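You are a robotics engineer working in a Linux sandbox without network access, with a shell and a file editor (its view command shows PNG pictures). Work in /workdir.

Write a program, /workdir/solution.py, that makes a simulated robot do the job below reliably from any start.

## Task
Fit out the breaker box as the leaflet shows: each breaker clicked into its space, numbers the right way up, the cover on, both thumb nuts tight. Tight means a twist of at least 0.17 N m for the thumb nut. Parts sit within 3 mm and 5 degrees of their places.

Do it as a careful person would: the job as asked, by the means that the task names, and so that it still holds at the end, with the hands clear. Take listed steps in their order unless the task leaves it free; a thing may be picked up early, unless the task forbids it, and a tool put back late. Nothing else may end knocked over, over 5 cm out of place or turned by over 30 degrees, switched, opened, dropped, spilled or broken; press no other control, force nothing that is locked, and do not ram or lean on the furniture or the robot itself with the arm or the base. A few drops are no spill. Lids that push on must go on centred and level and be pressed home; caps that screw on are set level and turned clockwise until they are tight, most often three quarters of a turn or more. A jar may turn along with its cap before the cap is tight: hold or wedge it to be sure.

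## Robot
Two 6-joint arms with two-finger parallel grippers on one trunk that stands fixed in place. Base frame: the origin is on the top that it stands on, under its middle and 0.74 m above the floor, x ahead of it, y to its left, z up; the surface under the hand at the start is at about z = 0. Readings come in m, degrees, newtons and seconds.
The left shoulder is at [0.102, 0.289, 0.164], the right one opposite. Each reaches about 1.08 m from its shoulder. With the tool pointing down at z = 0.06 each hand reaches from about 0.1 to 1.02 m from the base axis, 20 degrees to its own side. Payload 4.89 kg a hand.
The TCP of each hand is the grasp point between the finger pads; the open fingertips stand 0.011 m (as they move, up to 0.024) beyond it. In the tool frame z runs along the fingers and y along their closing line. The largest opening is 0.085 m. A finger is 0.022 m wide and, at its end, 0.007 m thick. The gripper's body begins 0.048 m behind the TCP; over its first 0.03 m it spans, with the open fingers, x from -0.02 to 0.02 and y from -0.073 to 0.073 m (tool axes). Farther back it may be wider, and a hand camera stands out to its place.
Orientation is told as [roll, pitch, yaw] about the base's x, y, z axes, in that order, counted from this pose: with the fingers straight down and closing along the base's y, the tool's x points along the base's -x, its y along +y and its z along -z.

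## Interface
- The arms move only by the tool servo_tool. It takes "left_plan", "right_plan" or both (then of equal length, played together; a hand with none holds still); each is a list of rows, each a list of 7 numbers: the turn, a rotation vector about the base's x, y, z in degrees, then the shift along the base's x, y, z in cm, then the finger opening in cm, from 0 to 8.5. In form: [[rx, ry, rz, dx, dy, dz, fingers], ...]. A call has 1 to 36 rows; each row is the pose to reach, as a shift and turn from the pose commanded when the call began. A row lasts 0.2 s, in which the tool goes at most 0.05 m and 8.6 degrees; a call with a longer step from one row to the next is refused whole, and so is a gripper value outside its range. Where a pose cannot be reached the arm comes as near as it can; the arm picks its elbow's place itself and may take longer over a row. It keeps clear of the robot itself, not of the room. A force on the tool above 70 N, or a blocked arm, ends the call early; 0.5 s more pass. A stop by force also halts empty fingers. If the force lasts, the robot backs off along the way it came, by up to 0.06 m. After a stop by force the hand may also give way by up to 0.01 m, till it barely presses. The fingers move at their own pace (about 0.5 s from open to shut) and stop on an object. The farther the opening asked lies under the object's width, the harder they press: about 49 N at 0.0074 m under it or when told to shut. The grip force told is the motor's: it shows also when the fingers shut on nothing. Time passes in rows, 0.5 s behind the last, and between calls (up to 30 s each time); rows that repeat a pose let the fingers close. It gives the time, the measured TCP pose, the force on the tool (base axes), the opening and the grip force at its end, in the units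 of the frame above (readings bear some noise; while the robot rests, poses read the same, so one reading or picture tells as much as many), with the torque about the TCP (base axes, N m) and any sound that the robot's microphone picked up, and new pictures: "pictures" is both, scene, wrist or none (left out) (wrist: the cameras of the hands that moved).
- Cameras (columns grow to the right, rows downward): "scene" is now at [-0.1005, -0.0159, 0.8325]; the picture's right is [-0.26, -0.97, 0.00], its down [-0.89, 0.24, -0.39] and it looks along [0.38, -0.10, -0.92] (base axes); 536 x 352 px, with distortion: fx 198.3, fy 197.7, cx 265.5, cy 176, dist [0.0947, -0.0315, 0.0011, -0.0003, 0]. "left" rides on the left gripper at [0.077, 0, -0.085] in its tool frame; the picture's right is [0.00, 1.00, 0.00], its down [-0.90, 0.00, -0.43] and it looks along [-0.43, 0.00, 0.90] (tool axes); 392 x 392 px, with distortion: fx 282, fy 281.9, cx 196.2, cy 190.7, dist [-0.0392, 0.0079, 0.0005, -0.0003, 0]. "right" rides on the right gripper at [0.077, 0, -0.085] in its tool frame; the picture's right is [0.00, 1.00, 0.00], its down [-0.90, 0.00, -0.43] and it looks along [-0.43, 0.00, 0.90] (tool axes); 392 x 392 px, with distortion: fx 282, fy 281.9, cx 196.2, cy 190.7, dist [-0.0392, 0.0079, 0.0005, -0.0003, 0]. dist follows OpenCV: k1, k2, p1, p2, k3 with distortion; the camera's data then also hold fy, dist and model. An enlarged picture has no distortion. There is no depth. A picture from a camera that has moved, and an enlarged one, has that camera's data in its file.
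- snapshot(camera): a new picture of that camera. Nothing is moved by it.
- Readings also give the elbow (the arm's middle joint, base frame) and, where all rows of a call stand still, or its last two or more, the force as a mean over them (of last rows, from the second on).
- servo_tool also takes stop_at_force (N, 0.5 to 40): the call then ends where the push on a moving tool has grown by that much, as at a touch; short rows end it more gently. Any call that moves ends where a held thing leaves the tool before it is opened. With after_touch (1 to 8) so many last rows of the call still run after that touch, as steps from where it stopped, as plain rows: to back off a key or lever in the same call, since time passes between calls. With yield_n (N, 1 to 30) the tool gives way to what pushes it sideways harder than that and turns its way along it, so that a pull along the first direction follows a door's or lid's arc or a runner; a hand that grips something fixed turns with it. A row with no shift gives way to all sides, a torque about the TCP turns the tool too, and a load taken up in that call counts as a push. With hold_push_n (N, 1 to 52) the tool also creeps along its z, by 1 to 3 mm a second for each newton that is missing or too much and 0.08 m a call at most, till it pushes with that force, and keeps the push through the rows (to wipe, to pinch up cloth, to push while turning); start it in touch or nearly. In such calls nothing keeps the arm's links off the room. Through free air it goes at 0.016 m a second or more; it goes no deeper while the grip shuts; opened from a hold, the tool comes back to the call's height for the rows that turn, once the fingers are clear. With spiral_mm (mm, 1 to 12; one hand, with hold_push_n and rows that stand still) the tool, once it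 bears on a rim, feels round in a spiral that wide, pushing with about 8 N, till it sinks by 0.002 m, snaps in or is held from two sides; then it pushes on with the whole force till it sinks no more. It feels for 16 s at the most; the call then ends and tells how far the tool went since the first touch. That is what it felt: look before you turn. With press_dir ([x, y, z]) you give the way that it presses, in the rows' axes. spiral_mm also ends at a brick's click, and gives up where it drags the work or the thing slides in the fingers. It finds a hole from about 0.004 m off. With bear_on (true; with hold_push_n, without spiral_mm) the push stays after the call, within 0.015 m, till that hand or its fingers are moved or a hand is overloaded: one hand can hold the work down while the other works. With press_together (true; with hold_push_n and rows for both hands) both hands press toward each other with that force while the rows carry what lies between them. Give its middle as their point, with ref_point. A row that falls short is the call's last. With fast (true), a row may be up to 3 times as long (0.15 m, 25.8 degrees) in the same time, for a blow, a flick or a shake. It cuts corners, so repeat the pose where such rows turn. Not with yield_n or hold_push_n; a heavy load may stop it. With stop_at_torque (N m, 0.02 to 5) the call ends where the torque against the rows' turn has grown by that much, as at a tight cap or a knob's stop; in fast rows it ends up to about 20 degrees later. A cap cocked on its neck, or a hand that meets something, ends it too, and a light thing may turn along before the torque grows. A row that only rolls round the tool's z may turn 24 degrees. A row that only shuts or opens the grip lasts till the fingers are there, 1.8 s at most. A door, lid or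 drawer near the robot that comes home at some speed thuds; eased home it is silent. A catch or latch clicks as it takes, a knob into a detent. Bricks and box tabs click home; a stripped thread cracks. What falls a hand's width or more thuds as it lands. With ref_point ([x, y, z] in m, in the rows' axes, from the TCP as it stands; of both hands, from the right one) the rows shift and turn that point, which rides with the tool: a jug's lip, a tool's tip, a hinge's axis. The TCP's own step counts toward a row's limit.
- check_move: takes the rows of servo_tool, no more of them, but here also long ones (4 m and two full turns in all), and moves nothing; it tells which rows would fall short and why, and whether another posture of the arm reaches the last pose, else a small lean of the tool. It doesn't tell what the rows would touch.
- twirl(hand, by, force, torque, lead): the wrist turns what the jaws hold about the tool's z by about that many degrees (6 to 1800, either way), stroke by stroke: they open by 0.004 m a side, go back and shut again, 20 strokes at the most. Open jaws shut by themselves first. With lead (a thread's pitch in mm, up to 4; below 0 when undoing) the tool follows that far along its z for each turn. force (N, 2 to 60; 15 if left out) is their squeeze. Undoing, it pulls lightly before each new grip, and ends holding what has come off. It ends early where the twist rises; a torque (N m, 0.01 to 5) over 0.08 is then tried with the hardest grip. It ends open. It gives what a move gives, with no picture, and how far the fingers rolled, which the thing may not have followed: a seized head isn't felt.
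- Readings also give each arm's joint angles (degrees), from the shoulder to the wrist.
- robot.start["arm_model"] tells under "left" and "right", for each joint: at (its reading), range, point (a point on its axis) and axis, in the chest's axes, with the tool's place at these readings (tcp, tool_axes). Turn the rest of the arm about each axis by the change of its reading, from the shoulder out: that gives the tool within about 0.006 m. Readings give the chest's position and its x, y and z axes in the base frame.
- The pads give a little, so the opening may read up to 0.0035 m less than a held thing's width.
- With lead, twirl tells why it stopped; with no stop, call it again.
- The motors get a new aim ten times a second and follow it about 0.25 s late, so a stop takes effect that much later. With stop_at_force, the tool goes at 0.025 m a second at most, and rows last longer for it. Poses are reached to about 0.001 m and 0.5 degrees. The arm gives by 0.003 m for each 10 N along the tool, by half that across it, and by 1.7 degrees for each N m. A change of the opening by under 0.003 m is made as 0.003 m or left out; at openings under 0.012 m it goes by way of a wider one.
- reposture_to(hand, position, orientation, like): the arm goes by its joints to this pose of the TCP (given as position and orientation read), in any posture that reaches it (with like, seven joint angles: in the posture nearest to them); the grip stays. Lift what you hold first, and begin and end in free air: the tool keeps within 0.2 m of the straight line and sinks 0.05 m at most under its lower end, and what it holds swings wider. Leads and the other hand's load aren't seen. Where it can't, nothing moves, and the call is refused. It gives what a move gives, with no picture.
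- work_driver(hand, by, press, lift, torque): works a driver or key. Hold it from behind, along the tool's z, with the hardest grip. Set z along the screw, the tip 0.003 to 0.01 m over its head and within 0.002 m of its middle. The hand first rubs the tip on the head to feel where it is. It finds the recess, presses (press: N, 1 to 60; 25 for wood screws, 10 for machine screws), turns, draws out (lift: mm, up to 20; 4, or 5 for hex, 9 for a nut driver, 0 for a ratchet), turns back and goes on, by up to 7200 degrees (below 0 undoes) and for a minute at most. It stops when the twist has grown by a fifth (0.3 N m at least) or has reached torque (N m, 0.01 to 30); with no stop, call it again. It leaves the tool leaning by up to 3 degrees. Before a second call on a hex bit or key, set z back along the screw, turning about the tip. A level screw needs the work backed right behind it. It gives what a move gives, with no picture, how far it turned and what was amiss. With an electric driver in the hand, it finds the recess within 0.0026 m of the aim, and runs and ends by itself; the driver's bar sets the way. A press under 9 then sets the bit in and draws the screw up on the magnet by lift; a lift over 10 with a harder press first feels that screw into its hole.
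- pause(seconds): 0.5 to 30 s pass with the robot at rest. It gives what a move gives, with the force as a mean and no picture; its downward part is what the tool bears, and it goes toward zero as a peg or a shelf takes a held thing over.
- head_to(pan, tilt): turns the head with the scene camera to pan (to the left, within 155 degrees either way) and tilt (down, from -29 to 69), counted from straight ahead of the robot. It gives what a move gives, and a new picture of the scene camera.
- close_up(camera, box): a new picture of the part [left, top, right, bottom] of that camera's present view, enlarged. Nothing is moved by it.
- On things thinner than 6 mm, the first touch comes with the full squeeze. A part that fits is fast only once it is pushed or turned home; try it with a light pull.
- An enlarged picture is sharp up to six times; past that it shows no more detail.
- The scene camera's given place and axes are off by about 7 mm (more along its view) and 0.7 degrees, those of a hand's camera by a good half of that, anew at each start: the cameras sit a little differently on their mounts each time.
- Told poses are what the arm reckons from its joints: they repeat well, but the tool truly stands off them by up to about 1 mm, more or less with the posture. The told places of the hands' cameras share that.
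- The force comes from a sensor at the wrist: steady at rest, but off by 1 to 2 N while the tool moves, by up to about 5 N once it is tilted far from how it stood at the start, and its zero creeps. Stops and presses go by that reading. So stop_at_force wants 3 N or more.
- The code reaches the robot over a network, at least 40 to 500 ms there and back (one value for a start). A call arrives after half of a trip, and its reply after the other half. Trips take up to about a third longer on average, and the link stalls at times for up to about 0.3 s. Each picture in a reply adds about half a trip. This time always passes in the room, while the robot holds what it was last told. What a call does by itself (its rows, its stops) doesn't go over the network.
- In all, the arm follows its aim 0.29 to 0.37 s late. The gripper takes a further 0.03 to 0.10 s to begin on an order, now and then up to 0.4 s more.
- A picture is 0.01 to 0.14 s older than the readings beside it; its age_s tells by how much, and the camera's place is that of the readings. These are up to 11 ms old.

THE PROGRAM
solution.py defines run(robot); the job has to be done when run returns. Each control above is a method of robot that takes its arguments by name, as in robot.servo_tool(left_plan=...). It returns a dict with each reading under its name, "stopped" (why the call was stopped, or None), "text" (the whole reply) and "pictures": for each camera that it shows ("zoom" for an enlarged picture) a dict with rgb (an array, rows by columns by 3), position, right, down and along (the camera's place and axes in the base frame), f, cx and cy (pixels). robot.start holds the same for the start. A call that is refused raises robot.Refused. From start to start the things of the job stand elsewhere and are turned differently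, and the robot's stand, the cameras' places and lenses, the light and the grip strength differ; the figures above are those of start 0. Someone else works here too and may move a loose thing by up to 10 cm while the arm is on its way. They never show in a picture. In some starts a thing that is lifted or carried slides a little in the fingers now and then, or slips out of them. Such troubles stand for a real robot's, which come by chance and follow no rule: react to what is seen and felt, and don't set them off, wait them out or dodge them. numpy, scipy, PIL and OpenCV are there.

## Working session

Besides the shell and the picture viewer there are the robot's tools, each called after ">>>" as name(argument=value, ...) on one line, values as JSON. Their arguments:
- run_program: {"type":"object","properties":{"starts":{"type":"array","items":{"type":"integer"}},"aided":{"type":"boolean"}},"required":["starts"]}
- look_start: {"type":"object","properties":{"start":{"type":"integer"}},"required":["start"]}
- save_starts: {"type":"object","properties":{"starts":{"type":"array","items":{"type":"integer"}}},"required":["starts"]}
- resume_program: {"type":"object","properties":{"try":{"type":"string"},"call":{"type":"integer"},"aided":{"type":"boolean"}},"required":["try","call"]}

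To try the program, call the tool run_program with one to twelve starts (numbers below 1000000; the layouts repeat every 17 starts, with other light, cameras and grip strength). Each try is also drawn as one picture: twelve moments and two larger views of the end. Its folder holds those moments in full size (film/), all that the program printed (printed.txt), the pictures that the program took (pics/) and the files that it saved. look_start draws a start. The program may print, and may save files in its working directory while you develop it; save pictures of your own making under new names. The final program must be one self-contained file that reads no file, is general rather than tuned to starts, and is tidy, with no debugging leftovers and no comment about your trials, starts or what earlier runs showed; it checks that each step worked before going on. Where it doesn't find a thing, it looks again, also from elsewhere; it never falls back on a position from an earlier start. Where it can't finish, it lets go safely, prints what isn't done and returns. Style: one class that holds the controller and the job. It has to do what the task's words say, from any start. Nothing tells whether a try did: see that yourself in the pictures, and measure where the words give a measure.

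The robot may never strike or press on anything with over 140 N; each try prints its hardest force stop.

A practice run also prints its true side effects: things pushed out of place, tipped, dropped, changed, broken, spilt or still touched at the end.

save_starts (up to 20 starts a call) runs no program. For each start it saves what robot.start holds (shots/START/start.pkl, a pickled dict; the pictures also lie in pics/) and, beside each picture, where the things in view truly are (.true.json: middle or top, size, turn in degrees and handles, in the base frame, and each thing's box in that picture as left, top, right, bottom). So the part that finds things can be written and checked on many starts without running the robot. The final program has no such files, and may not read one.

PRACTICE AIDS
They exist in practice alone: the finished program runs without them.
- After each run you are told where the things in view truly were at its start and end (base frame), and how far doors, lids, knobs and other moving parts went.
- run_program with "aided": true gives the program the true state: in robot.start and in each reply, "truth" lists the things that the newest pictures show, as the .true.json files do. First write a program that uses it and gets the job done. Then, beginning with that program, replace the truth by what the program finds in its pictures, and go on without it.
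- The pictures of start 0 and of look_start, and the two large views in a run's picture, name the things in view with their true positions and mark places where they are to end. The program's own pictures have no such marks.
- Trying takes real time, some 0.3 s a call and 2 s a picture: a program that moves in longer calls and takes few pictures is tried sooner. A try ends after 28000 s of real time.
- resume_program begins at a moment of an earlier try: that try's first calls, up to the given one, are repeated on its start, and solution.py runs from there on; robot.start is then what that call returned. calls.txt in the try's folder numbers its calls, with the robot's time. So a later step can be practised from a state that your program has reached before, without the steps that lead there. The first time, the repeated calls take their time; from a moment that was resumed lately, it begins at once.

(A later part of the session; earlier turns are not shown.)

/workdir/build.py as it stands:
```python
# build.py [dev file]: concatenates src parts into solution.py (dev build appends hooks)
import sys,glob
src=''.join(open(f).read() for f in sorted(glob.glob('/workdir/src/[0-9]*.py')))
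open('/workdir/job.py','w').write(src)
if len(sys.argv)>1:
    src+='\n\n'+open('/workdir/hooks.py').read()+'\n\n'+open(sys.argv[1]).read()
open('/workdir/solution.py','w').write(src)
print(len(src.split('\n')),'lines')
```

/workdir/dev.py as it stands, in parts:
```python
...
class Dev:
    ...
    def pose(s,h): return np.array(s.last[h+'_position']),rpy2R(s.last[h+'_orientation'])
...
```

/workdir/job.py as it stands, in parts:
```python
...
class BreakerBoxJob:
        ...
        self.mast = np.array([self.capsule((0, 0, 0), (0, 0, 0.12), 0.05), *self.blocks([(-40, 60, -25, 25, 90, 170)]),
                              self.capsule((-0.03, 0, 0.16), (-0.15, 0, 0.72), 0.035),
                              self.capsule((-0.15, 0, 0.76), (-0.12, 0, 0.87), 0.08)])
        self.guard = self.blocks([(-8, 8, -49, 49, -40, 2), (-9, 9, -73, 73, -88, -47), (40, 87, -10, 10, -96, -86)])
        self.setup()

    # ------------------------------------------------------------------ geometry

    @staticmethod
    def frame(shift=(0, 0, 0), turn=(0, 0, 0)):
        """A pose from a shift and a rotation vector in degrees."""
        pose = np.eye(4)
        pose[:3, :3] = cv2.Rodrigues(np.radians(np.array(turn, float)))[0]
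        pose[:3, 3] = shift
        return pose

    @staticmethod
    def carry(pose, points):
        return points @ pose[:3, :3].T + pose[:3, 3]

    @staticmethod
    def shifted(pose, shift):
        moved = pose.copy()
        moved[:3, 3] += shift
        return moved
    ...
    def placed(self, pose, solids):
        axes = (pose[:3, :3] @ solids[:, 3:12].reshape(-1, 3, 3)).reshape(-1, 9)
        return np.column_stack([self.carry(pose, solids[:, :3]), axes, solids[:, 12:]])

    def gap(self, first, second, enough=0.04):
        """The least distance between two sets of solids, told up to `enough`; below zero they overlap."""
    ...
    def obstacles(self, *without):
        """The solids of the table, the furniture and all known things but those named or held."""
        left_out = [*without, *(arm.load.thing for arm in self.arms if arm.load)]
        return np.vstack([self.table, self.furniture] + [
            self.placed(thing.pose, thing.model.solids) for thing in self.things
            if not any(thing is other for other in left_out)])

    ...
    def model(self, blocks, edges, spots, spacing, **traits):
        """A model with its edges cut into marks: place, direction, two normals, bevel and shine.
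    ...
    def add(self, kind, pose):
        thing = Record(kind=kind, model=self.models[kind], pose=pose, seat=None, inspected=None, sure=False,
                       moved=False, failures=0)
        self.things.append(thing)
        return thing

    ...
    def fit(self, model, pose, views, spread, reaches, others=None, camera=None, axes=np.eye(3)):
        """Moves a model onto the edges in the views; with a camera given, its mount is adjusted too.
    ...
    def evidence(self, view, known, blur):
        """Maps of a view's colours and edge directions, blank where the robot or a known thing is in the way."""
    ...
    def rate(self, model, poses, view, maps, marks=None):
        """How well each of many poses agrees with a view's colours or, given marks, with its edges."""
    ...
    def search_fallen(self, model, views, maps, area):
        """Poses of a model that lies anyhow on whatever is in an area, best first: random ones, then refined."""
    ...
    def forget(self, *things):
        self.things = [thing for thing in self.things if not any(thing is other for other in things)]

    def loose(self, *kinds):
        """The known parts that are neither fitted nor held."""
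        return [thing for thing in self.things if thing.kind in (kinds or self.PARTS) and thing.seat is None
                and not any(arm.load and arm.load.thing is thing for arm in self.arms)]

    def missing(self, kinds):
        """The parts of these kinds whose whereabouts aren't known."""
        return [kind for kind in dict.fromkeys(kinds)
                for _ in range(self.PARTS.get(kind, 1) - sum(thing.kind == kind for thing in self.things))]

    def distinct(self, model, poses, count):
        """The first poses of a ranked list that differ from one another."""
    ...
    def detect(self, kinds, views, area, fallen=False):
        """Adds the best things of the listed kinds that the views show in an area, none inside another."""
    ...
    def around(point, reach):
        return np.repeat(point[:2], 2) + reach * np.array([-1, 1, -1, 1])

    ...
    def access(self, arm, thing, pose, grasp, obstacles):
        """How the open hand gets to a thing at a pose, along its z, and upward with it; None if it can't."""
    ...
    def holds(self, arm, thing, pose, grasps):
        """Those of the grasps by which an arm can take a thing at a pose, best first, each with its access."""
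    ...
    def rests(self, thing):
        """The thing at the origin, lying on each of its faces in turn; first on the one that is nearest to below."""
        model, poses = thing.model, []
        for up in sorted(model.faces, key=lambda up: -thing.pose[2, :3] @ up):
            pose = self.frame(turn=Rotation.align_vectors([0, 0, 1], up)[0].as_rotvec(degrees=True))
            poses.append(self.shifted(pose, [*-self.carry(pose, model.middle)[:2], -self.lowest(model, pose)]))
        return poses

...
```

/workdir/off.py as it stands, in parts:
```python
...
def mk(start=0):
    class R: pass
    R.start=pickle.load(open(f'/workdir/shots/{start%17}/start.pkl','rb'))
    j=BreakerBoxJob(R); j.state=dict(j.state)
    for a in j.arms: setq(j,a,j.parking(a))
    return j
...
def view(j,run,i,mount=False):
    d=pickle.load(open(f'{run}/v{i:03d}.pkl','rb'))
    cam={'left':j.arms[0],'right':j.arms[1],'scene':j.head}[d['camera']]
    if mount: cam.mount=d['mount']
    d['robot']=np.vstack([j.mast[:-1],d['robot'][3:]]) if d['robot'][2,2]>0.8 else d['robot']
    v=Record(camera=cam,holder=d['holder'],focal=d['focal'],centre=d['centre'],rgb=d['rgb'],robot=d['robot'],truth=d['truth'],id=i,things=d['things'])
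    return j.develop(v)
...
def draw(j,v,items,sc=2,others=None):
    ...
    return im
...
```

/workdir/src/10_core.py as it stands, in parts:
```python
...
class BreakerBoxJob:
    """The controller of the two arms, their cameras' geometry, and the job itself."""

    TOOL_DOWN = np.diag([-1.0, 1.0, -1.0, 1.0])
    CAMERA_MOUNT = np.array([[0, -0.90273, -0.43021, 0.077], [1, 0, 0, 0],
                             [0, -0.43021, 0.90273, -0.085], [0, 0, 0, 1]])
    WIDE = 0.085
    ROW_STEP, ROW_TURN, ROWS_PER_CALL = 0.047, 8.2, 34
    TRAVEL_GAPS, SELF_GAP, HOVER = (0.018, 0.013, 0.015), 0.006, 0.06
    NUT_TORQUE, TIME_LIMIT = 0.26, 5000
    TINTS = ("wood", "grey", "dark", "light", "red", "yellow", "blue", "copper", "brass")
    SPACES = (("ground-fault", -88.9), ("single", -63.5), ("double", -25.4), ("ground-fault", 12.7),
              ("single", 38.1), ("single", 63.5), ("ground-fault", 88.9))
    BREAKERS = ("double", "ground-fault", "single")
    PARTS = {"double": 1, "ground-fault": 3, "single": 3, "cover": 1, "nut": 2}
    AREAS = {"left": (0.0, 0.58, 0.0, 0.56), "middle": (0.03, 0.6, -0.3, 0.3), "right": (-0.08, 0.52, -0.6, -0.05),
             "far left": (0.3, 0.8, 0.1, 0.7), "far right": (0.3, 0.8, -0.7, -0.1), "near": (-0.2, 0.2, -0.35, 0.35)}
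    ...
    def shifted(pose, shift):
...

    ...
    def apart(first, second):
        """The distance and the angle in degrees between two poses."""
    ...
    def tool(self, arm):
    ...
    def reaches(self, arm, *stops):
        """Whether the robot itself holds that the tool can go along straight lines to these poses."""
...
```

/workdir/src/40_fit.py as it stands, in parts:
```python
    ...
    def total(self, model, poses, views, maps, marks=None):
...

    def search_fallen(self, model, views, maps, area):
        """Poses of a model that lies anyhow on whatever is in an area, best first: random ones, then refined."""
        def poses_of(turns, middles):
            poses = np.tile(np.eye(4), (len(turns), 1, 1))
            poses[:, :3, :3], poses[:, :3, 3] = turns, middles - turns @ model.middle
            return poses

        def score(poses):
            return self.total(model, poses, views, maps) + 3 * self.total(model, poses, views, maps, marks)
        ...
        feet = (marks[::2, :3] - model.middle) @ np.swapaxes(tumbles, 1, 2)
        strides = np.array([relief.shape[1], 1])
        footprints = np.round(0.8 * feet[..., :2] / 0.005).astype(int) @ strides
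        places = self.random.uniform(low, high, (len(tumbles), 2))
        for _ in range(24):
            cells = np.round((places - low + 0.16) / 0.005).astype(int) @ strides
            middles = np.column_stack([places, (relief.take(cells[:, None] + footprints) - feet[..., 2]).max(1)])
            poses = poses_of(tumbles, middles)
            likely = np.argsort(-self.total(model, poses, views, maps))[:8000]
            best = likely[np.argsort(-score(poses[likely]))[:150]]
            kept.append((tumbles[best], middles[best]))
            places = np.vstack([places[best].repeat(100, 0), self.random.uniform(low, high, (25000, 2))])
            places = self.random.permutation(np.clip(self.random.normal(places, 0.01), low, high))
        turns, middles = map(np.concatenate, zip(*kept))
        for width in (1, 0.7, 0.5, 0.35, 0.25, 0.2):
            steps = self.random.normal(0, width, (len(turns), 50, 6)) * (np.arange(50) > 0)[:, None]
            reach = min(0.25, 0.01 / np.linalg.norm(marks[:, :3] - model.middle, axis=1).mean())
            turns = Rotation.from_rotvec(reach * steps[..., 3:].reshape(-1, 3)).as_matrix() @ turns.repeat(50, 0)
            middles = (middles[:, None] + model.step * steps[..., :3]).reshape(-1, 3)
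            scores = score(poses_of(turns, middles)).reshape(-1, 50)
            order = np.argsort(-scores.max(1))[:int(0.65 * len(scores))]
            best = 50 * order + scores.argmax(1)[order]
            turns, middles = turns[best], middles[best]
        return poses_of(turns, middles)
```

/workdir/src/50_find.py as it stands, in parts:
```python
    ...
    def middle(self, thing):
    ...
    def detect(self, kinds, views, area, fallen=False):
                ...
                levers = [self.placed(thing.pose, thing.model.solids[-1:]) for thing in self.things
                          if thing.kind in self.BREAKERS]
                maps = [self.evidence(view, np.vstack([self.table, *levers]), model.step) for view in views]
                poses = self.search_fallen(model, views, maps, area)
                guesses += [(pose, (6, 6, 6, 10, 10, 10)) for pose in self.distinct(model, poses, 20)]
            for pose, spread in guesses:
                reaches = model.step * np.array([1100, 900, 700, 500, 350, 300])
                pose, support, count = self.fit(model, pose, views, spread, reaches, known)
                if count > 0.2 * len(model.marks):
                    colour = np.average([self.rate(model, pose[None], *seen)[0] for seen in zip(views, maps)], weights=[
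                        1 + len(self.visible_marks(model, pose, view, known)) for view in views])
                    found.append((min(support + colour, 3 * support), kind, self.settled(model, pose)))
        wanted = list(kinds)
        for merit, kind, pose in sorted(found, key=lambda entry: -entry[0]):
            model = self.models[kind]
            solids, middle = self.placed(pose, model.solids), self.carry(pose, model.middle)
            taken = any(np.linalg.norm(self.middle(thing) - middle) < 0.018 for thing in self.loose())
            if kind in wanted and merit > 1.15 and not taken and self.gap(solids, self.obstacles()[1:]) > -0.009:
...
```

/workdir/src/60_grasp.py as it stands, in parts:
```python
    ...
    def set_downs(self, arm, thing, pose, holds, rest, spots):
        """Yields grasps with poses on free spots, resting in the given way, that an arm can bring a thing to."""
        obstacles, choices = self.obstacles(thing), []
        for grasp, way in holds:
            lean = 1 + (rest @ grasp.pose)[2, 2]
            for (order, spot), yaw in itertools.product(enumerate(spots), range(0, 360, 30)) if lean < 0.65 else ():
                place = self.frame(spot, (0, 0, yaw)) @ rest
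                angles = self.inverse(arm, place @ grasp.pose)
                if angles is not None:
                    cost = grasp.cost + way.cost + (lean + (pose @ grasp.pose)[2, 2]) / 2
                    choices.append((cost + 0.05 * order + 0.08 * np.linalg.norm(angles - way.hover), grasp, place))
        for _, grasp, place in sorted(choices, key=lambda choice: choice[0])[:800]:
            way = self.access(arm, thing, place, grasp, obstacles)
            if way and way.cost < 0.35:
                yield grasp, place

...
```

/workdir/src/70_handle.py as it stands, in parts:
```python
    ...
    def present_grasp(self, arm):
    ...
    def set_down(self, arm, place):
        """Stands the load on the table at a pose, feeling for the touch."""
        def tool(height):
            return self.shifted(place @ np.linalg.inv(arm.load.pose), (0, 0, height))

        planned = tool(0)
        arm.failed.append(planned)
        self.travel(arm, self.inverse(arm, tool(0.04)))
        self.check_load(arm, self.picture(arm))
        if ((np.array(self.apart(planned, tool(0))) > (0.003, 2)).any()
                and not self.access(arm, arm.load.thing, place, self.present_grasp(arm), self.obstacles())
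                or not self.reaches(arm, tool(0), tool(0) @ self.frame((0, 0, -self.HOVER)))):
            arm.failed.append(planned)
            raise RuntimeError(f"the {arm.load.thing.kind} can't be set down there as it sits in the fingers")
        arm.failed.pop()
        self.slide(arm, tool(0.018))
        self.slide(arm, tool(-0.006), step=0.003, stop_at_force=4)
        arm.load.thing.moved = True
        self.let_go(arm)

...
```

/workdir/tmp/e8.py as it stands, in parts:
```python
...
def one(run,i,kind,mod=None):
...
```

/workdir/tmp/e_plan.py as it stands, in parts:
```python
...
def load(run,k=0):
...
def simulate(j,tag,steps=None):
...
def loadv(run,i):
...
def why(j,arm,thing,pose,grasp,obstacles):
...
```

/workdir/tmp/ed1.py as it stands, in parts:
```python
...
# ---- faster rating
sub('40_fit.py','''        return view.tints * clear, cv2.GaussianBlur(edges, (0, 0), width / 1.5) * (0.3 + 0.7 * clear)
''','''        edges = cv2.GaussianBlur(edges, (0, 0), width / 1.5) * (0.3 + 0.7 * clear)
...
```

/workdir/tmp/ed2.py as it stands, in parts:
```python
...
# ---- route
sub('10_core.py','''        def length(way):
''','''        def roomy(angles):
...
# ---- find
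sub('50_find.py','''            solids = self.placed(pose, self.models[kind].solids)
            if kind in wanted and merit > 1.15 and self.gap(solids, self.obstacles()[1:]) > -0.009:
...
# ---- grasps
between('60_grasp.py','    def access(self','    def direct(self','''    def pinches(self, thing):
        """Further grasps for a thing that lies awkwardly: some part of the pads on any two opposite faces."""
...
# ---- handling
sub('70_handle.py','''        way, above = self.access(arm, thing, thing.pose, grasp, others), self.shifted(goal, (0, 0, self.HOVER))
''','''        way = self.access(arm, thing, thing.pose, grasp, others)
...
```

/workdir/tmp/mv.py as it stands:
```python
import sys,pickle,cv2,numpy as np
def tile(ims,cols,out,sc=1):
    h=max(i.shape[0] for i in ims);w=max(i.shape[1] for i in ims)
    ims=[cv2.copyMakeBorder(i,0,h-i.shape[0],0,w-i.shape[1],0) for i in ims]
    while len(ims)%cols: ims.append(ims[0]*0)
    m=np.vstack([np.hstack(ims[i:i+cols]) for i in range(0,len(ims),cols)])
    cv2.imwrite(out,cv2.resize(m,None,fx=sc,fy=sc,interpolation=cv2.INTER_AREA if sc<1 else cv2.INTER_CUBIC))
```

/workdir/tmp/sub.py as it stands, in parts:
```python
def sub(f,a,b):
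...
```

```bash
cd /workdir; cat > tmp/e9.py <<'E'
from e8 import *
import collections
j=loadv('runs/021_start32',199)
t=j.loose('nut')[0]
arm=j.arms[1]
H=j.holds(arm,t,t.pose,t.model.grasps); ob=j.obstacles(t)
for g,w in H:
    T=t.pose@g.pose
    if -T[2,2]<0.75:
        for rest in j.rests(t):
            U=rest@g.pose
            if U[2,2]<-0.35 and abs(U[2,1])<0.3:
                print('lean %.0f -> %.0f y %.2f'%(np.degrees(np.arccos(-T[2,2])),np.degrees(np.arccos(min(1,-U[2,2]))),U[2,1]),rest[:3,3]*1000,collections.Counter(why(j,arm,t,j.frame((0.16,-0.18,0),(0,0,y))@rest,g,ob)[:7] for y in range(0,360,30)),[round(w.cost,2) for y in range(0,360,30) if (w:=j.access(arm,t,j.frame((0.16,-0.18,0),(0,0,y))@rest,g,ob))])
E
PYTHONPATH=$PYTHONPATH:/workdir/tmp OMP_NUM_THREADS=1 timeout 560 python tmp/e9.py; cat tmp/o7.txt | tail -n +68
```

```text
lean 45 -> 45 y -0.00 [ 0.  0. 16.] Counter({'hand 3 ': 6, 'ik': 4, 'hand 2 ': 2}) [np.float64(0.43), np.float64(0.43), np.float64(0.49), np.float64(0.45)]
lean 45 -> 47 y -0.26 [ 6.928 -4.    12.111] Counter({'ik': 6, 'hand -1': 5, 'hand -5': 1}) []
lean 45 -> 47 y 0.26 [ 4.    -6.928 12.111] Counter({'ik': 6, 'hand -2': 3, 'hand -1': 2, 'hand -3': 1}) []
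lean 45 -> 45 y -0.00 [ 0.  0. 16.] Counter({'hand 3 ': 7, 'ik': 5}) [np.float64(0.43), np.float64(0.43), np.float64(0.43), np.float64(0.43)]
lean 45 -> 45 y -0.00 [ 4.    -6.928 12.111] Counter({'ik': 6, 'hand -9': 3, 'hand -1': 2, 'hand -5': 1}) []
lean 45 -> 45 y -0.00 [ 0.  0. 16.] Counter({'hand 3 ': 6, 'ik': 4, 'hand 2 ': 2}) [np.float64(0.43), np.float64(0.43), np.float64(0.49), np.float64(0.45)]
lean 45 -> 47 y -0.26 [ 4.    -6.928 12.111] Counter({'ik': 6, 'hand -1': 5, 'hand -5': 1}) []
lean 45 -> 47 y 0.26 [-0.    -8.    12.111] Counter({'ik': 6, 'hand -2': 3, 'hand -1': 2, 'hand -3': 1}) []
lean 45 -> 45 y -0.00 [ 0.  0. 16.] Counter({'hand 3 ': 7, 'ik': 5}) [np.float64(0.43), np.float64(0.43), np.float64(0.43), np.float64(0.43)]
lean 45 -> 45 y 0.00 [-0.    -8.    12.111] Counter({'ik': 6, 'hand -9': 3, 'hand -1': 2, 'hand -5': 1}) []
lean 45 -> 45 y -0.00 [ 0.  0. 16.] Counter({'hand 3 ': 6, 'ik': 4, 'hand 2 ': 2}) [np.float64(0.43), np.float64(0.43), np.float64(0.49), np.float64(0.45)]
lean 45 -> 47 y -0.26 [-0.    -8.    12.111] Counter({'ik': 6, 'hand -1': 5, 'hand -5': 1}) []
lean 45 -> 47 y 0.26 [-4.    -6.928 12.111] Counter({'ik': 6, 'hand -2': 3, 'hand -1': 2, 'hand -3': 1}) []
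lean 45 -> 45 y -0.00 [ 0.  0. 16.] Counter({'hand 3 ': 7, 'ik': 5}) [np.float64(0.43), np.float64(0.43), np.float64(0.43), np.float64(0.43)]
lean 45 -> 45 y 0.00 [ 6.928 -4.    12.111] Counter({'ik': 6, 'hand -9': 3, 'hand -1': 2, 'hand -5': 1}) []
lean 45 -> 45 y -0.00 [ 0.  0. 16.] Counter({'hand 3 ': 7, 'ik': 5}) [np.float64(0.43), np.float64(0.43), np.float64(0.43), np.float64(0.43)]
lean 45 -> 45 y 0.00 [-4.    -6.928 12.111] Counter({'ik': 6, 'hand -9': 3, 'hand -1': 2, 'hand -5': 1}) []
lean 45 -> 45 y -0.00 [ 0.  0. 16.] Counter({'hand 3 ': 6, 'ik': 4, 'hand 2 ': 2}) [np.float64(0.43), np.float64(0.43), np.float64(0.49), np.float64(0.45)]
lean 45 -> 47 y -0.26 [-4.    -6.928 12.111] Counter({'ik': 6, 'hand -1': 5, 'hand -5': 1}) []
lean 45 -> 47 y 0.26 [-6.928 -4.    12.111] Counter({'ik': 6, 'hand -2': 3, 'hand -1': 2, 'hand -3': 1}) []
lean 45 -> 45 y -0.00 [ 0.  0. 16.] Counter({'hand 3 ': 7, 'ik': 5}) [np.float64(0.43), np.float64(0.43), np.float64(0.43), np.float64(0.43)]
lean 45 -> 45 y 0.00 [-6.928 -4.    12.111] Counter({'ik': 6, 'hand -9': 3, 'hand -1': 2, 'hand -5': 1}) []
lean 45 -> 45 y -0.00 [ 0.  0. 16.] Counter({'hand 3 ': 6, 'ik': 4, 'hand 2 ': 2}) [np.float64(0.43), np.float64(0.43), np.float64(0.49), np.float64(0.45)]
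lean 45 -> 47 y -0.26 [-6.928 -4.    12.111] Counter({'ik': 6, 'hand -1': 5, 'hand -5': 1}) []
lean 45 -> 47 y 0.26 [-8.     0.    12.111] Counter({'ik': 6, 'hand -2': 3, 'hand -1': 2, 'hand -3': 1}) []
lean 45 -> 45 y -0.00 [ 0.  0. 16.] Counter({'ik': 6, 'hand -3': 3, 'hand -1': 2, 'hand -4': 1}) []
lean 45 -> 45 y 0.00 [-6.928  4.    12.111] Counter({'hand -3': 6, 'ik': 5, 'hand -4': 1}) []
lean 45 -> 45 y 0.00 [ 0.  0. 16.] Counter({'ik': 6, 'hand -3': 4, 'hand -1': 1, 'hand -2': 1}) []
lean 45 -> 47 y -0.26 [-6.928  4.    12.111] Counter({'hand -9': 8, 'ik': 4}) []
lean 45 -> 47 y 0.26 [-8.     0.    12.111] Counter({'hand -9': 7, 'ik': 4, 'hand -1': 1}) []
lean 60 -> 60 y -0.00 [ 0.  0. 16.] Counter({'ik': 4, 'hand 3 ': 4, 'hand -1': 2, 'hand 2 ': 1, 'hand -9': 1}) []
lean 60 -> 33 y -0.26 [ 6.928 -4.    12.111] Counter({'ik': 6, 'hand -5': 5, 'hand -3': 1}) []
lean 60 -> 33 y 0.26 [ 4.    -6.928 12.111] Counter({'ik': 6, 'hand -5': 5, 'hand -2': 1}) []
lean 60 -> 60 y -0.00 [ 0.  0. 16.] Counter({'ik': 5, 'hand 3 ': 4, 'hand -1': 3}) [np.float64(0.51), np.float64(0.5)]
lean 60 -> 30 y -0.00 [ 4.    -6.928 12.111] Counter({'ik': 6, 'hand 1 ': 4, 'hand -0': 1, 'hand -2': 1}) []
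lean 60 -> 60 y -0.00 [ 0.  0. 16.] Counter({'ik': 4, 'hand 3 ': 4, 'hand -1': 2, 'hand 2 ': 1, 'hand -9': 1}) []
lean 60 -> 33 y -0.26 [ 4.    -6.928 12.111] Counter({'ik': 6, 'hand -5': 5, 'hand -3': 1}) []
lean 60 -> 33 y 0.26 [-0.    -8.    12.111] Counter({'ik': 6, 'hand -5': 5, 'hand -2': 1}) []
lean 45 -> 45 y 0.00 [ 0.  0. 16.] Counter({'hand 3 ': 7, 'ik': 5}) [np.float64(0.43), np.float64(0.43), np.float64(0.43), np.float64(0.43)]
lean 45 -> 45 y 0.00 [-8.     0.    12.111] Counter({'ik': 6, 'hand -9': 3, 'hand -1': 2, 'hand -5': 1}) []
lean 60 -> 60 y -0.00 [ 0.  0. 16.] Counter({'ik': 5, 'hand 3 ': 4, 'hand -1': 3}) [np.float64(0.51), np.float64(0.5)]
lean 60 -> 30 y 0.00 [-4.    -6.928 12.111] Counter({'ik': 6, 'hand 1 ': 4, 'hand -0': 1, 'hand -2': 1}) []
lean 60 -> 60 y -0.00 [ 0.  0. 16.] Counter({'ik': 5, 'hand 3 ': 4, 'hand -1': 3}) [np.float64(0.51), np.float64(0.5)]
lean 60 -> 30 y 0.00 [ 6.928 -4.    12.111] Counter({'ik': 6, 'hand 1 ': 4, 'hand -0': 1, 'hand -2': 1}) []
lean 60 -> 60 y -0.00 [ 0.  0. 16.] Counter({'hand 3 ': 4, 'ik': 4, 'hand -1': 2, 'hand 2 ': 1, 'hand -9': 1}) []
lean 60 -> 33 y -0.26 [-4.    -6.928 12.111] Counter({'ik': 6, 'hand -5': 5, 'hand -3': 1}) []
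lean 60 -> 33 y 0.26 [-6.928 -4.    12.111] Counter({'ik': 6, 'hand -5': 5, 'hand -2': 1}) []
33 124  gro tilt 0 m1.52 sup 0.57 err 1 | old ['0 m1.42']
33 136  | old []
```

```bash
cd /workdir; cat > tmp/ed3.py <<'E'
from sub import *
sub('60_grasp.py','''            way = self.access(arm, thing, place, grasp, obstacles)
            if way and way.cost < 0.35:''','''            way = self.access(arm, thing, self.shifted(place, self.TOUCH_DOWN), grasp, obstacles)
            if way and way.cost < 0.35:''')
sub('10_core.py','''TRAVEL_GAPS, SELF_GAP, HOVER = (0.018, 0.013, 0.015), 0.006, 0.06''','''TRAVEL_GAPS, SELF_GAP, HOVER, TOUCH_DOWN = (0.018, 0.013, 0.015), 0.006, 0.06, (0, 0, 0.003)''')
sub('70_handle.py','''        if ((np.array(self.apart(planned, tool(0))) > (0.003, 2)).any()
                and not self.access(arm, arm.load.thing, place, self.present_grasp(arm), self.obstacles())
                or not self.reaches(arm, tool(0), tool(0) @ self.frame((0, 0, -self.HOVER)))):
''','''        slid = (np.array(self.apart(planned, tool(0))) > (0.003, 2)).any()
        fits = not slid or self.access(arm, arm.load.thing, self.shifted(place, self.TOUCH_DOWN),
                                       self.present_grasp(arm), self.obstacles())
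        if not fits or not self.reaches(arm, tool(0), tool(0) @ self.frame((0, 0, -self.HOVER))):
''')
sub('50_find.py','''                if count > 0.2 * len(model.marks):
''','''                if count > 0.2 * len(model.marks) and (support > 0.5 or not fallen):
''')
E
cat tmp/sub.py; cd tmp; python ed3.py; cd ..; python build.py
cat > tmp/e9.py <<'E'
from e8 import *
one('runs/021_start32',199,'nut')
print(pickle.load(open('tmp/q22.pkl','rb')))
for i in (109,110,111,112):
    j=loadv('runs/017_start27',i); print(i,[(t.kind[:3],(j.middle(t)*1000).round(0),round(np.degrees(np.arccos(np.clip(t.pose[2,2],-1,1))))) for t in j.loose()])
E
PYTHONPATH=$PYTHONPATH:/workdir/tmp OMP_NUM_THREADS=1 timeout 560 python tmp/e9.py; cat tmp/o7.txt | tail -n +70
```

```text
def sub(f,a,b):
    f='/workdir/src/'+f; s=open(f).read(); assert s.count(a)==1,(f,a,s.count(a)); open(f,'w').write(s.replace(a,b))
def between(f,a,b,new):
    f='/workdir/src/'+f; s=open(f).read(); assert s.count(a)==1,(f,a,s.count(a)); i=s.index(a); k=s.index(b,i+1) if b else len(s); open(f,'w').write(s[:i]+new+s[k:])
1792 lines
runs/021_start32 199 [('nut', array([ 230., -252.,   18.]), 180), ('nut', array([289., -63.,  71.]), 83)]
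   Ln(w25 60>30 lie@107,-184)[143s] Rn(w25 30>60@120,-180) Rn*
   149s
[[ 0.798  0.02   0.602  0.204]
 [-0.602 -0.004  0.798 -0.096]
 [ 0.018 -1.     0.008  0.04 ]
 [ 0.     0.     0.     1.   ]]
109 [('cov', array([ 330., -283.,   39.]), 0), ('nut', array([ 112., -247.,   10.]), 0), ('nut', array([  49., -272.,   12.]), 0)]
110 [('cov', array([ 330., -283.,   39.]), 0), ('nut', array([ 112., -247.,   10.]), 0), ('nut', array([  49., -272.,   12.]), 0)]
111 [('cov', array([ 330., -283.,   39.]), 0), ('nut', array([ 112., -247.,   10.]), 0), ('nut', array([  49., -272.,   12.]), 0)]
112 [('cov', array([ 330., -283.,   39.]), 0), ('nut', array([ 112., -247.,   10.]), 0), ('nut', array([  49., -272.,   12.]), 0)]
33 146  | old ['152 m1.21']
33 152  | old []
33 162  gro tilt 163 m1.17 sup 0.28 err 561 | old ['149 m1.17']
33 168  | old []
33 178  | old []
33 188  | old ['159 m1.19']
```

```bash
cd /workdir; cat > tmp/e9.py <<'E'
from e8 import *
def mod(j):
    j.forget(*j.loose('single')); j.add('single',pickle.load(open('tmp/q22.pkl','rb')))
one('runs/021_start22',234,'single',mod)
run='runs/017_start27'
j=loadv(run,109); vs=[view(j,run,i,True) for i in (109,110,111,112)]
print([t for t in vs[0].truth if 'breaker' in t['name'] ][:9])
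print(j.missing(j.PARTS))
E
PYTHONPATH=$PYTHONPATH:/workdir/tmp OMP_NUM_THREADS=1 timeout 560 python tmp/e9.py; cat tmp/o7.txt | tail -n +76; grep -n "v \[109" runs/017_start27/log.txt
```

```text
runs/021_start22 234 [('sin', array([225., -68.,  41.]), 90)]
   Rs(w25 46>44@220,-218)[15s] Rs*
   17s
[{'name': 'breaker box', 'centre': [0.29, -0.021, 0.034], 'size': [0.25, 0.17, 0.067], 'yaw': -162.0, 'tilt': 0, 'foot_top_z': [0.0, 0.067]}, {'name': 'ground-fault breaker', 'centre': [0.205, -0.048, 0.046], 'size': [0.025, 0.076, 0.069], 'yaw': -162.0, 'tilt': 0, 'foot_top_z': [0.011, 0.08]}, {'name': 'single breaker', 'centre': [0.466, 0.013, 0.035], 'size': [0.025, 0.076, 0.069], 'yaw': 180.0, 'tilt': 132, 'foot_top_z': [-0.015, 0.085]}, {'name': 'double breaker', 'centre': [0.314, -0.014, 0.046], 'size': [0.05, 0.076, 0.069], 'yaw': -162.0, 'tilt': 0, 'foot_top_z': [0.011, 0.08]}, {'name': 'ground-fault breaker', 'centre': [0.375, 0.005, 0.046], 'size': [0.025, 0.076, 0.069], 'yaw': -163.0, 'tilt': 0, 'foot_top_z': [0.011, 0.08]}, {'name': 'single breaker', 'centre': [0.254, -0.033, 0.046], 'size': [0.025, 0.076, 0.069], 'yaw': -162.0, 'tilt': 0, 'foot_top_z': [0.011, 0.08]}, {'name': 'single breaker', 'centre': [0.351, -0.002, 0.046], 'size': [0.025, 0.076, 0.069], 'yaw': -163.0, 'tilt': 0, 'foot_top_z': [0.011, 0.08]}, {'name': 'ground-fault breaker', 'centre': [0.278, -0.025, 0.046], 'size': [0.025, 0.076, 0.069], 'yaw': -162.0, 'tilt': 0, 'foot_top_z': [0.011, 0.08]}]
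['single']
186:[364 920s] detect 1 v [109] []
187:[370 938s] detect 1 v [109, 110, 111, 112] []
188:[370 938s] detect 1 v [109, 110, 111, 112] []
```

```bash
cd /workdir; grep -n "no free way" -B8 runs/021_start25/log.txt | head -40 | cut -c1-250; cat > tmp/e9.py <<'E'
from e8 import *
run='runs/017_start27'
j=loadv(run,109); vs=[view(j,run,i,True) for i in (109,110,111,112)]
t0=time.time(); r=j.detect(['single'],vs,j.around(np.array([0.44,0.0,0]),0.16),True); print([(j.middle(t),t.merit,t.pose[2,2]) for t in r],time.time()-t0)
steps=[s for s in j.steps() if s[1]=='single'][2:3]
if r: simulate(j,'',steps)
E
PYTHONPATH=$PYTHONPATH:/workdir/tmp OMP_NUM_THREADS=1 timeout 560 python tmp/e9.py; cat tmp/o7.txt | tail -n +76
```

```text
187-[391 988s] === install single [63.5, 0.0, 11.0] real 3447
188-[391 988s] plan right single@[228.8, 304.7, 19.9] tilt 84 w76 lean 39 to [473.0, 314.0] lean 45 up 1 cpu 0.8
189-   refit single@[228.7, 304.4, 19.0] tilt 85 True 0.79/310 0.78/315 0.75/314 v [114, 115] moved 0.9
190-[398 1025s] plan right single@[228.7, 304.4, 19.0] tilt 85 w76 lean 40 to [473.0, 314.0] lean 45 up 1 cpu 1.3
191-   hover 0.67/148 v 116
192-   grip v117 0.83/106 marks 102 change [-1.6, -0.2, -0.1] [0.0, 0.0, -0.0] open 76.0
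193-   INDUCED DROP row 9 of 19
194-[407 1045s] MISHAP the single has slipped out  v 117 lost [418.0, 404.0, 76.0]
195:[410 1050s] MISHAP the right arm has no free way  v 117 lost None
196:[410 1050s] MISHAP the right arm has no free way  v 117 lost None
197:[410 1050s] MISHAP the right arm has no free way  v 117 lost None
198:[410 1050s] MISHAP the right arm has no free way  v 117 lost None
199:[410 1050s] MISHAP the right arm has no free way  v 117 lost None
200:[410 1050s] MISHAP the right arm has no free way  v 117 lost None
201:[410 1050s] MISHAP the right arm has no free way  v 117 lost None
202:[410 1050s] MISHAP the right arm has no free way  v 117 lost None
203:[410 1050s] MISHAP the right arm has no free way  v 117 lost None
204:[410 1050s] MISHAP the right arm has no free way  v 117 lost None
205:[410 1050s] MISHAP the right arm has no free way  v 117 lost None
206:[410 1050s] MISHAP the right arm has no free way  v 117 lost None
207:[410 1050s] MISHAP the right arm has no free way  v 117 lost None
--
211-    ~~~~~~~~~~~~^^^^^^^^^^^^^^
212-  File "solution.py", line 1761, in install
213-    return super().install(kind,seats)
214-           ~~~~~~~~~~~~~~~^^^^^^^^^^^^
215-  File "solution.py", line 1632, in install
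216-    raise LookupError(f"no way was found to bring the {kind} to its place")
217-LookupError: no way was found to bring the single to its place
218-
219:[410 1050s] MISHAP the right arm has no free way  v 117 lost None
[] 22.79362654685974
```

```bash
cd /workdir; tail -5 runs/021_start25/calls.txt | cut -c1-600; ls runs/021_start25 | grep -v "^v\|^state" ; PYTHONPATH=$PYTHONPATH:/workdir/tmp python - <<'E'
from off import *
run='runs/017_start27'
j=mk(27)
ims=[cv2.resize(pickle.load(open(f'{run}/v{i:03d}.pkl','rb'))['rgb'][:,:,::-1],(600,500)) for i in (109,110,111,112)]
cv2.imwrite('tmp/a.png',np.vstack([np.hstack(ims[:2]),np.hstack(ims[2:])]))
E
cat tmp/o7.txt | tail -n +76
```

```text
406 1040.0 s servo_tool
407 1045.3 s servo_tool
408 1046.6 s servo_tool
409 1048.3 s servo_tool
410 1050.1 s servo_tool
calls.txt
film
film.png
log.txt
pics
printed.txt
solution.py
start.pkl
```

View /workdir/tmp/a.png

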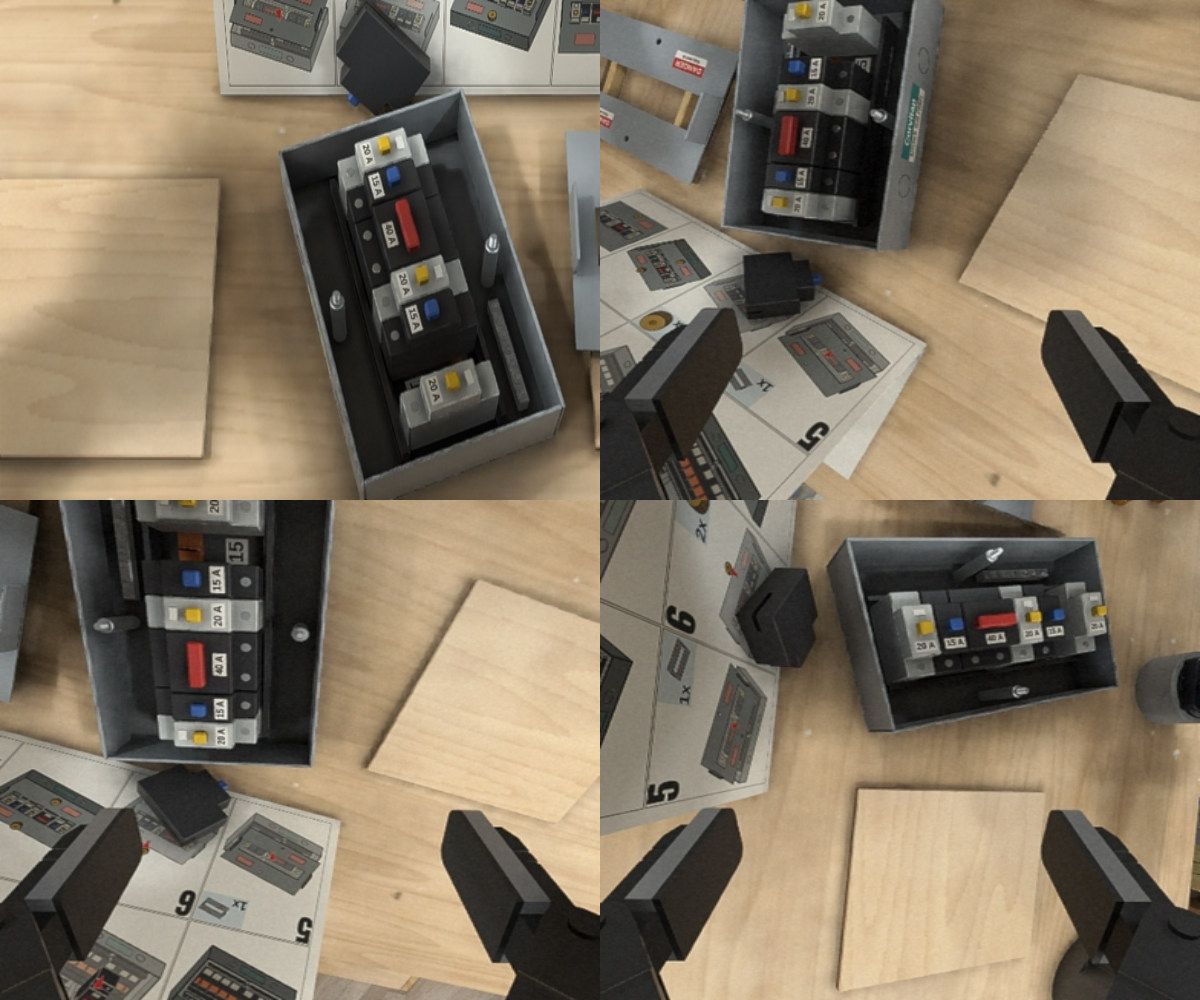

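```bash
cd /workdir; cat > tmp/e9.py <<'E'
from e8 import *
run='runs/017_start27'
j=loadv(run,109); vs=[view(j,run,i,True) for i in (109,110,111,112)]
print([(t.kind,(t.pose[:3,3]*1000).round()) for t in j.things])
model=j.models['single']; known=j.obstacles()
levers=[j.placed(t.pose,t.model.solids[-1:]) for t in j.things if t.kind in j.BREAKERS]
maps=[j.evidence(v,np.vstack([j.table,*levers]),model.step) for v in vs]
for rep in range(2):
  P=j.search_fallen(model,vs,maps,j.around(np.array([0.44,0.0,0]),0.16))
  R=[]
  for p in j.distinct(model,P,20):
    q,s,c=j.fit(model,p,vs,(6,6,6,10,10,10),model.step*np.array([1100, 900, 700, 500, 350, 300]),known)
    col=[j.rate(model,q[None],*x)[0] for x in zip(vs,maps)]
    print((j.carry(q,model.middle)*1000).round(),'tilt %.0f'%np.degrees(np.arccos(q[2,2])),'%.2f'%s,c,np.round(col,2),'gap %.1f'%(1000*j.gap(j.placed(q,model.solids),known[1:])))
    R.append((s,q))
  print()
q=max(R,key=lambda r:r[0])[1]
cv2.imwrite('tmp/a.png',np.vstack([np.hstack([cv2.resize(draw(j,v,[(model,q)]),(700,600)) for v in p]) for p in (vs[:2],vs[2:])]))
E
PYTHONPATH=$PYTHONPATH:/workdir/tmp OMP_NUM_THREADS=1 timeout 560 python tmp/e9.py; cat tmp/o7.txt | tail -n +76
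```

```text
[('leaflet', array([456., -44.,   5.])), ('box', array([289., -21.,   1.])), ('cover', array([ 330., -283.,   25.])), ('nut', array([ 112., -247.,    2.])), ('nut', array([  49., -272.,    4.])), ('ground-fault', array([374.,   5.,  12.])), ('single', array([253., -33.,  12.])), ('single', array([350.,  -2.,  12.])), ('double', array([314., -14.,  12.])), ('ground-fault', array([277., -25.,  12.])), ('ground-fault', array([205., -48.,  12.]))]
[318.  57.  31.] tilt 163 0.38 278 [0.93 0.71 0.92 0.77] gap -7.8
[316.  55.  63.] tilt 167 0.41 341 [0.91 0.75 0.96 0.78] gap 5.0
[306.  55.  71.] tilt 164 0.35 353 [0.86 0.72 0.93 0.76] gap -3.0
[313.  59.  45.] tilt 169 0.39 316 [0.78 0.73 0.96 0.78] gap -4.2
[304.  56.  77.] tilt 172 0.42 394 [0.78 0.71 0.82 0.8 ] gap -3.0

[316.  56.  28.] tilt 166 0.41 264 [0.91 0.7  0.93 0.78] gap -6.7
[316.  55.  63.] tilt 168 0.41 343 [0.9  0.75 0.96 0.78] gap 4.6
[315.  58.  47.] tilt 167 0.35 321 [0.86 0.7  0.98 0.79] gap -1.0
[304.  55.  74.] tilt 166 0.38 359 [0.84 0.69 0.93 0.77] gap -3.7
[313.  62.  27.] tilt 174 0.47 280 [0.66 0.72 0.86 0.83] gap -5.0
```

```bash
cd /workdir; cat tmp/e6.py tmp/e7.py; cat tmp/o7.txt | tail -n +76; ps aux | grep e7 | head -2
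```

```text
# fallen-search bench
from e_plan import *
import re
def cases(pat):
    out=[]
    for run in sorted(glob.glob(pat)):
        for l in open(run+'/log.txt'):
            m=re.search(r"FALLEN (\[.*?\]) (\[.*?\]) cpu \d+ \d+ v (\[.*?\]) (\[.*\])",l)
            if m: out.append((run,*[eval(g) for g in m.groups()]))
    return out
def bench(c,seed=0):
    run,kinds,area,ids,old=c; j=loadv(run,ids[-1]); j.random=np.random.default_rng(seed); vs=[view(j,run,i,True) for i in ids]
    t0=time.time(); r=j.detect(kinds,vs,np.array(area),True); dt=time.time()-t0
    T=[t for v in vs for t in v.truth]; s=''
    for t in r:
        d=min([np.linalg.norm(j.middle(t)-x['centre']) for x in T if t.kind.split('-')[0] in x['name']]+[1])
        s+=' %s@%s tilt %.0f m%.2f err %.0f'%(t.kind,(j.middle(t)*1000).round(),np.degrees(np.arccos(t.pose[2,2].clip(-1,1))),t.merit,d*1000)
    print(run[5:],ids[0],'%.0fs'%dt,s,'| old',[o[o.index('@'):] for o in old],flush=True)
if __name__=='__main__':
    C=cases('runs/02*'); want=sys.argv[1:]
    for w in want:
        s,i=w.split(':'); bench([c for c in C if c[0].endswith(s if '_' in s else 'start'+s) and c[3][0]==int(i)][0])
from e6 import *
import job
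orig=BreakerBoxJob.settled
C=cases('runs/02*'); seen={}
for c in C:
    k=c[0]; seen[k]=seen.get(k,0)+1
    if seen[k]>(14 if k.endswith(('33','32','22')) else 8): continue
    run,kinds,area,ids,old=c; j=loadv(run,ids[-1]); vs=[view(j,run,i,True) for i in ids]
    known=j.obstacles(); r=j.detect(kinds,vs,np.array(area),True); T=[t for v in vs for t in v.truth]; s=''
    for t in r:
        d=min([np.linalg.norm(j.middle(t)-x['centre']) for x in T if t.kind.split('-')[0] in x['name']]+[1])
        sup=j.fit(t.model,t.pose,vs,t.model.spread,[t.model.step*300],known)[1]
        s+=' %s tilt %.0f m%.2f sup %.2f err %.0f'%(t.kind[:3],np.degrees(np.arccos(t.pose[2,2].clip(-1,1))),t.merit,sup,d*1000)
    print(run[14:],ids[0],s,'| old',[o[o.index('tilt')+5:] for o in old],flush=True)
agent     7269  0.0  0.0   4320  2660 ?        S    19:47   0:00 grep e7
```

```bash
cd /workdir; cat > tmp/ed4.py <<'E'
from sub import *
sub('40_fit.py','''    def search_fallen(self''','''    @staticmethod
    def varied(scores, places, count):
        """The numbers of the best scores, with no more than a small share from any one patch of the table."""
        patches = np.round(places[:, :2] / 0.04) @ (1, 1000)
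        order = np.lexsort((-scores, patches))
        crowded = np.arange(len(order)) - np.searchsorted(patches[order], patches[order]) > count / 20
        return order[np.lexsort((-scores[order], crowded))[:count]]

    def search_fallen(self''')
sub('40_fit.py','''            likely = np.argsort(-self.total(model, poses, views, maps))[:8000]
            best = likely[np.argsort(-score(poses[likely]))[:150]]
''','''            likely = self.varied(self.total(model, poses, views, maps), places, 8000)
            best = likely[self.varied(score(poses[likely]), places[likely], 150)]
''')
sub('40_fit.py','''            order = np.argsort(-scores.max(1))[:int(0.65 * len(scores))]
''','''            order = self.varied(scores.max(1), middles[::50], int(0.65 * len(scores)))
''')
E
cd tmp; python ed4.py; cd ..; python build.py;  PYTHONPATH=$PYTHONPATH:/workdir/tmp OMP_NUM_THREADS=1 timeout 560 python tmp/e6.py 22:231 22:194 22:194 32:178 32:194 32:81 28:120 33:124 33:95 20:132 > tmp/o6.txt 2>&1 & PYTHONPATH=$PYTHONPATH:/workdir/tmp OMP_NUM_THREADS=1 timeout 560 python tmp/e9.py; wait; cat tmp/o6.txt
```

```text
1800 lines
[('leaflet', array([456., -44.,   5.])), ('box', array([289., -21.,   1.])), ('cover', array([ 330., -283.,   25.])), ('nut', array([ 112., -247.,    2.])), ('nut', array([  49., -272.,    4.])), ('ground-fault', array([374.,   5.,  12.])), ('single', array([253., -33.,  12.])), ('single', array([350.,  -2.,  12.])), ('double', array([314., -14.,  12.])), ('ground-fault', array([277., -25.,  12.])), ('ground-fault', array([205., -48.,  12.]))]
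[466.  13.  34.] tilt 133 0.89 418 [1.  1.  1.  0.7] gap -8.3
[318.  57.  30.] tilt 163 0.36 274 [0.93 0.71 0.92 0.77] gap -7.2
[314.  58.  68.] tilt 169 0.37 337 [0.83 0.73 0.93 0.79] gap -1.6
[319.  57.  52.] tilt 164 0.38 320 [0.92 0.71 0.96 0.78] gap 1.6
[301.  53.  75.] tilt 173 0.42 395 [0.75 0.69 0.9  0.81] gap -6.5
[297.  49.  21.] tilt 170 0.27 267 [0.83 0.83 0.86 0.83] gap -15.5
[295.  49.  23.] tilt 167 0.31 247 [0.9  0.68 0.91 0.77] gap -19.1
[295.  53.  74.] tilt 167 0.35 377 [0.76 0.64 0.81 0.85] gap -3.9
[332.  60.  22.] tilt 170 0.33 214 [0.89 0.77 0.9  0.8 ] gap -11.4
[350.  63.  44.] tilt 149 0.37 335 [0.94 0.73 0.87 0.73] gap -0.9
[329.  61.  59.] tilt 150 0.40 329 [0.97 0.71 0.92 0.73] gap 0.4
[287.  46.  58.] tilt 177 0.42 363 [0.81 0.67 0.94 0.8 ] gap -12.6
[ 271. -114.   13.] tilt 159 0.45 158 [0.76 0.7  0.97 0.83] gap -17.1
[ 268. -107.   25.] tilt 162 0.39 290 [0.79 0.65 0.93 0.81] gap -15.5
[345.  60.  27.] tilt 150 0.33 307 [0.96 0.72 0.89 0.75] gap -10.5
[279. -98.  31.] tilt 164 0.37 297 [0.86 0.5  0.91 0.67] gap -12.1
[355. -87.  22.] tilt 159 0.54 265 [0.62 0.66 0.92 0.76] gap -15.7
[266. -88.  41.] tilt 163 0.41 274 [0.91 0.71 0.9  0.77] gap -2.0
[344. -86.  28.] tilt 145 0.39 292 [0.65 0.49 0.77 0.88] gap -16.0
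[ 281. -105.   24.] tilt 160 0.44 309 [0.72 0.53 0.96 0.81] gap -14.4

[466.  13.  34.] tilt 133 0.89 418 [1.  1.  1.  0.7] gap -8.3
[316.  56.  28.] tilt 167 0.41 269 [0.91 0.68 0.93 0.78] gap -6.1
[315.  54.  62.] tilt 170 0.42 341 [0.9  0.77 0.95 0.79] gap 3.9
[302.  53.  75.] tilt 172 0.43 382 [0.81 0.68 0.87 0.81] gap -1.7
[ 266. -106.   28.] tilt 157 0.42 286 [0.73 0.66 0.95 0.83] gap -16.2
[294.  49.  24.] tilt 164 0.32 237 [0.91 0.61 0.9  0.77] gap -19.6
[ 263. -118.    4.] tilt 159 0.40 142 [0.73 0.69 0.87 0.83] gap -16.0
[330.  62.  57.] tilt 148 0.41 316 [0.94 0.71 0.91 0.72] gap -1.0
[332.  60.  22.] tilt 170 0.34 213 [0.89 0.77 0.9  0.8 ] gap -11.4
[299.  57.  39.] tilt 147 0.40 370 [0.61 0.64 0.74 0.97] gap -9.9
[351.  67.  46.] tilt 148 0.39 307 [0.95 0.67 0.89 0.74] gap -0.8
[ 275. -100.   35.] tilt 162 0.43 348 [0.76 0.71 0.94 0.66] gap -12.9
[348.  61.  34.] tilt 146 0.37 310 [0.96 0.59 0.88 0.73] gap -4.2
[ 282. -103.   28.] tilt 156 0.40 291 [0.98 0.59 0.84 0.73] gap -13.4
[342. -84.  35.] tilt 145 0.36 327 [0.67 0.54 0.69 0.85] gap -15.2
[353. -80.  23.] tilt 170 0.51 277 [0.8  0.29 0.82 0.73] gap -8.8
[352. -88.  20.] tilt 158 0.48 211 [0.65 0.6  0.94 0.75] gap -16.3
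[347. -75.  57.] tilt 152 0.41 366 [0.71 0.44 0.9  0.67] gap -9.7
[462.  15.  37.] tilt 134 0.36 353 [0.71 0.88 0.66 0.4 ] gap -28.8
[345. -93.  15.] tilt 158 0.32 119 [0.5  0.76 0.91 0.78] gap -19.8

021_start22 231 25s  single@[224. -68.  41.] tilt 90 m1.56 err 1 | old ['@[276.5, -113.6, 49.2] tilt 153 m1.21']
021_start22 194 22s  single@[ 304. -162.   63.] tilt 66 m1.64 err 1 | old ['@[304.0, -161.9, 63.6] tilt 66 m1.58']
021_start22 194 18s  single@[ 304. -162.   63.] tilt 66 m1.64 err 1 | old ['@[304.0, -161.9, 63.6] tilt 66 m1.58']
021_start32 178 17s  nut@[289. -63.  70.] tilt 94 m1.29 err 1 | old ['@[289.1, -62.4, 73.3] tilt 142 m1.32']
021_start32 194 20s  | old ['@[289.5, -63.0, 71.0] tilt 83 m1.25']
021_start32 81 19s  single@[245. 320.  40.] tilt 139 m1.39 err 2 | old ['@[244.7, 320.2, 40.3] tilt 139 m1.40']
021_start28 120 21s  single@[317. 111.  76.] tilt 33 m1.60 err 1 | old ['@[316.7, 110.8, 76.4] tilt 33 m1.61']
021_start33 124 17s  ground-fault@[ 154. -194.   35.] tilt 0 m1.52 err 1 | old ['@[153.0, -194.1, 34.9] tilt 0 m1.42']
021_start33 95 18s  ground-fault@[ 300. -111.   37.] tilt 95 m1.49 err 1 | old ['@[300.2, -110.8, 37.5] tilt 95 m1.55']
021_start20 132 24s  cover@[ 272. -304.   38.] tilt 1 m1.73 err 2 | old ['@[272.3, -304.1, 38.5] tilt 1 m1.73']
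```

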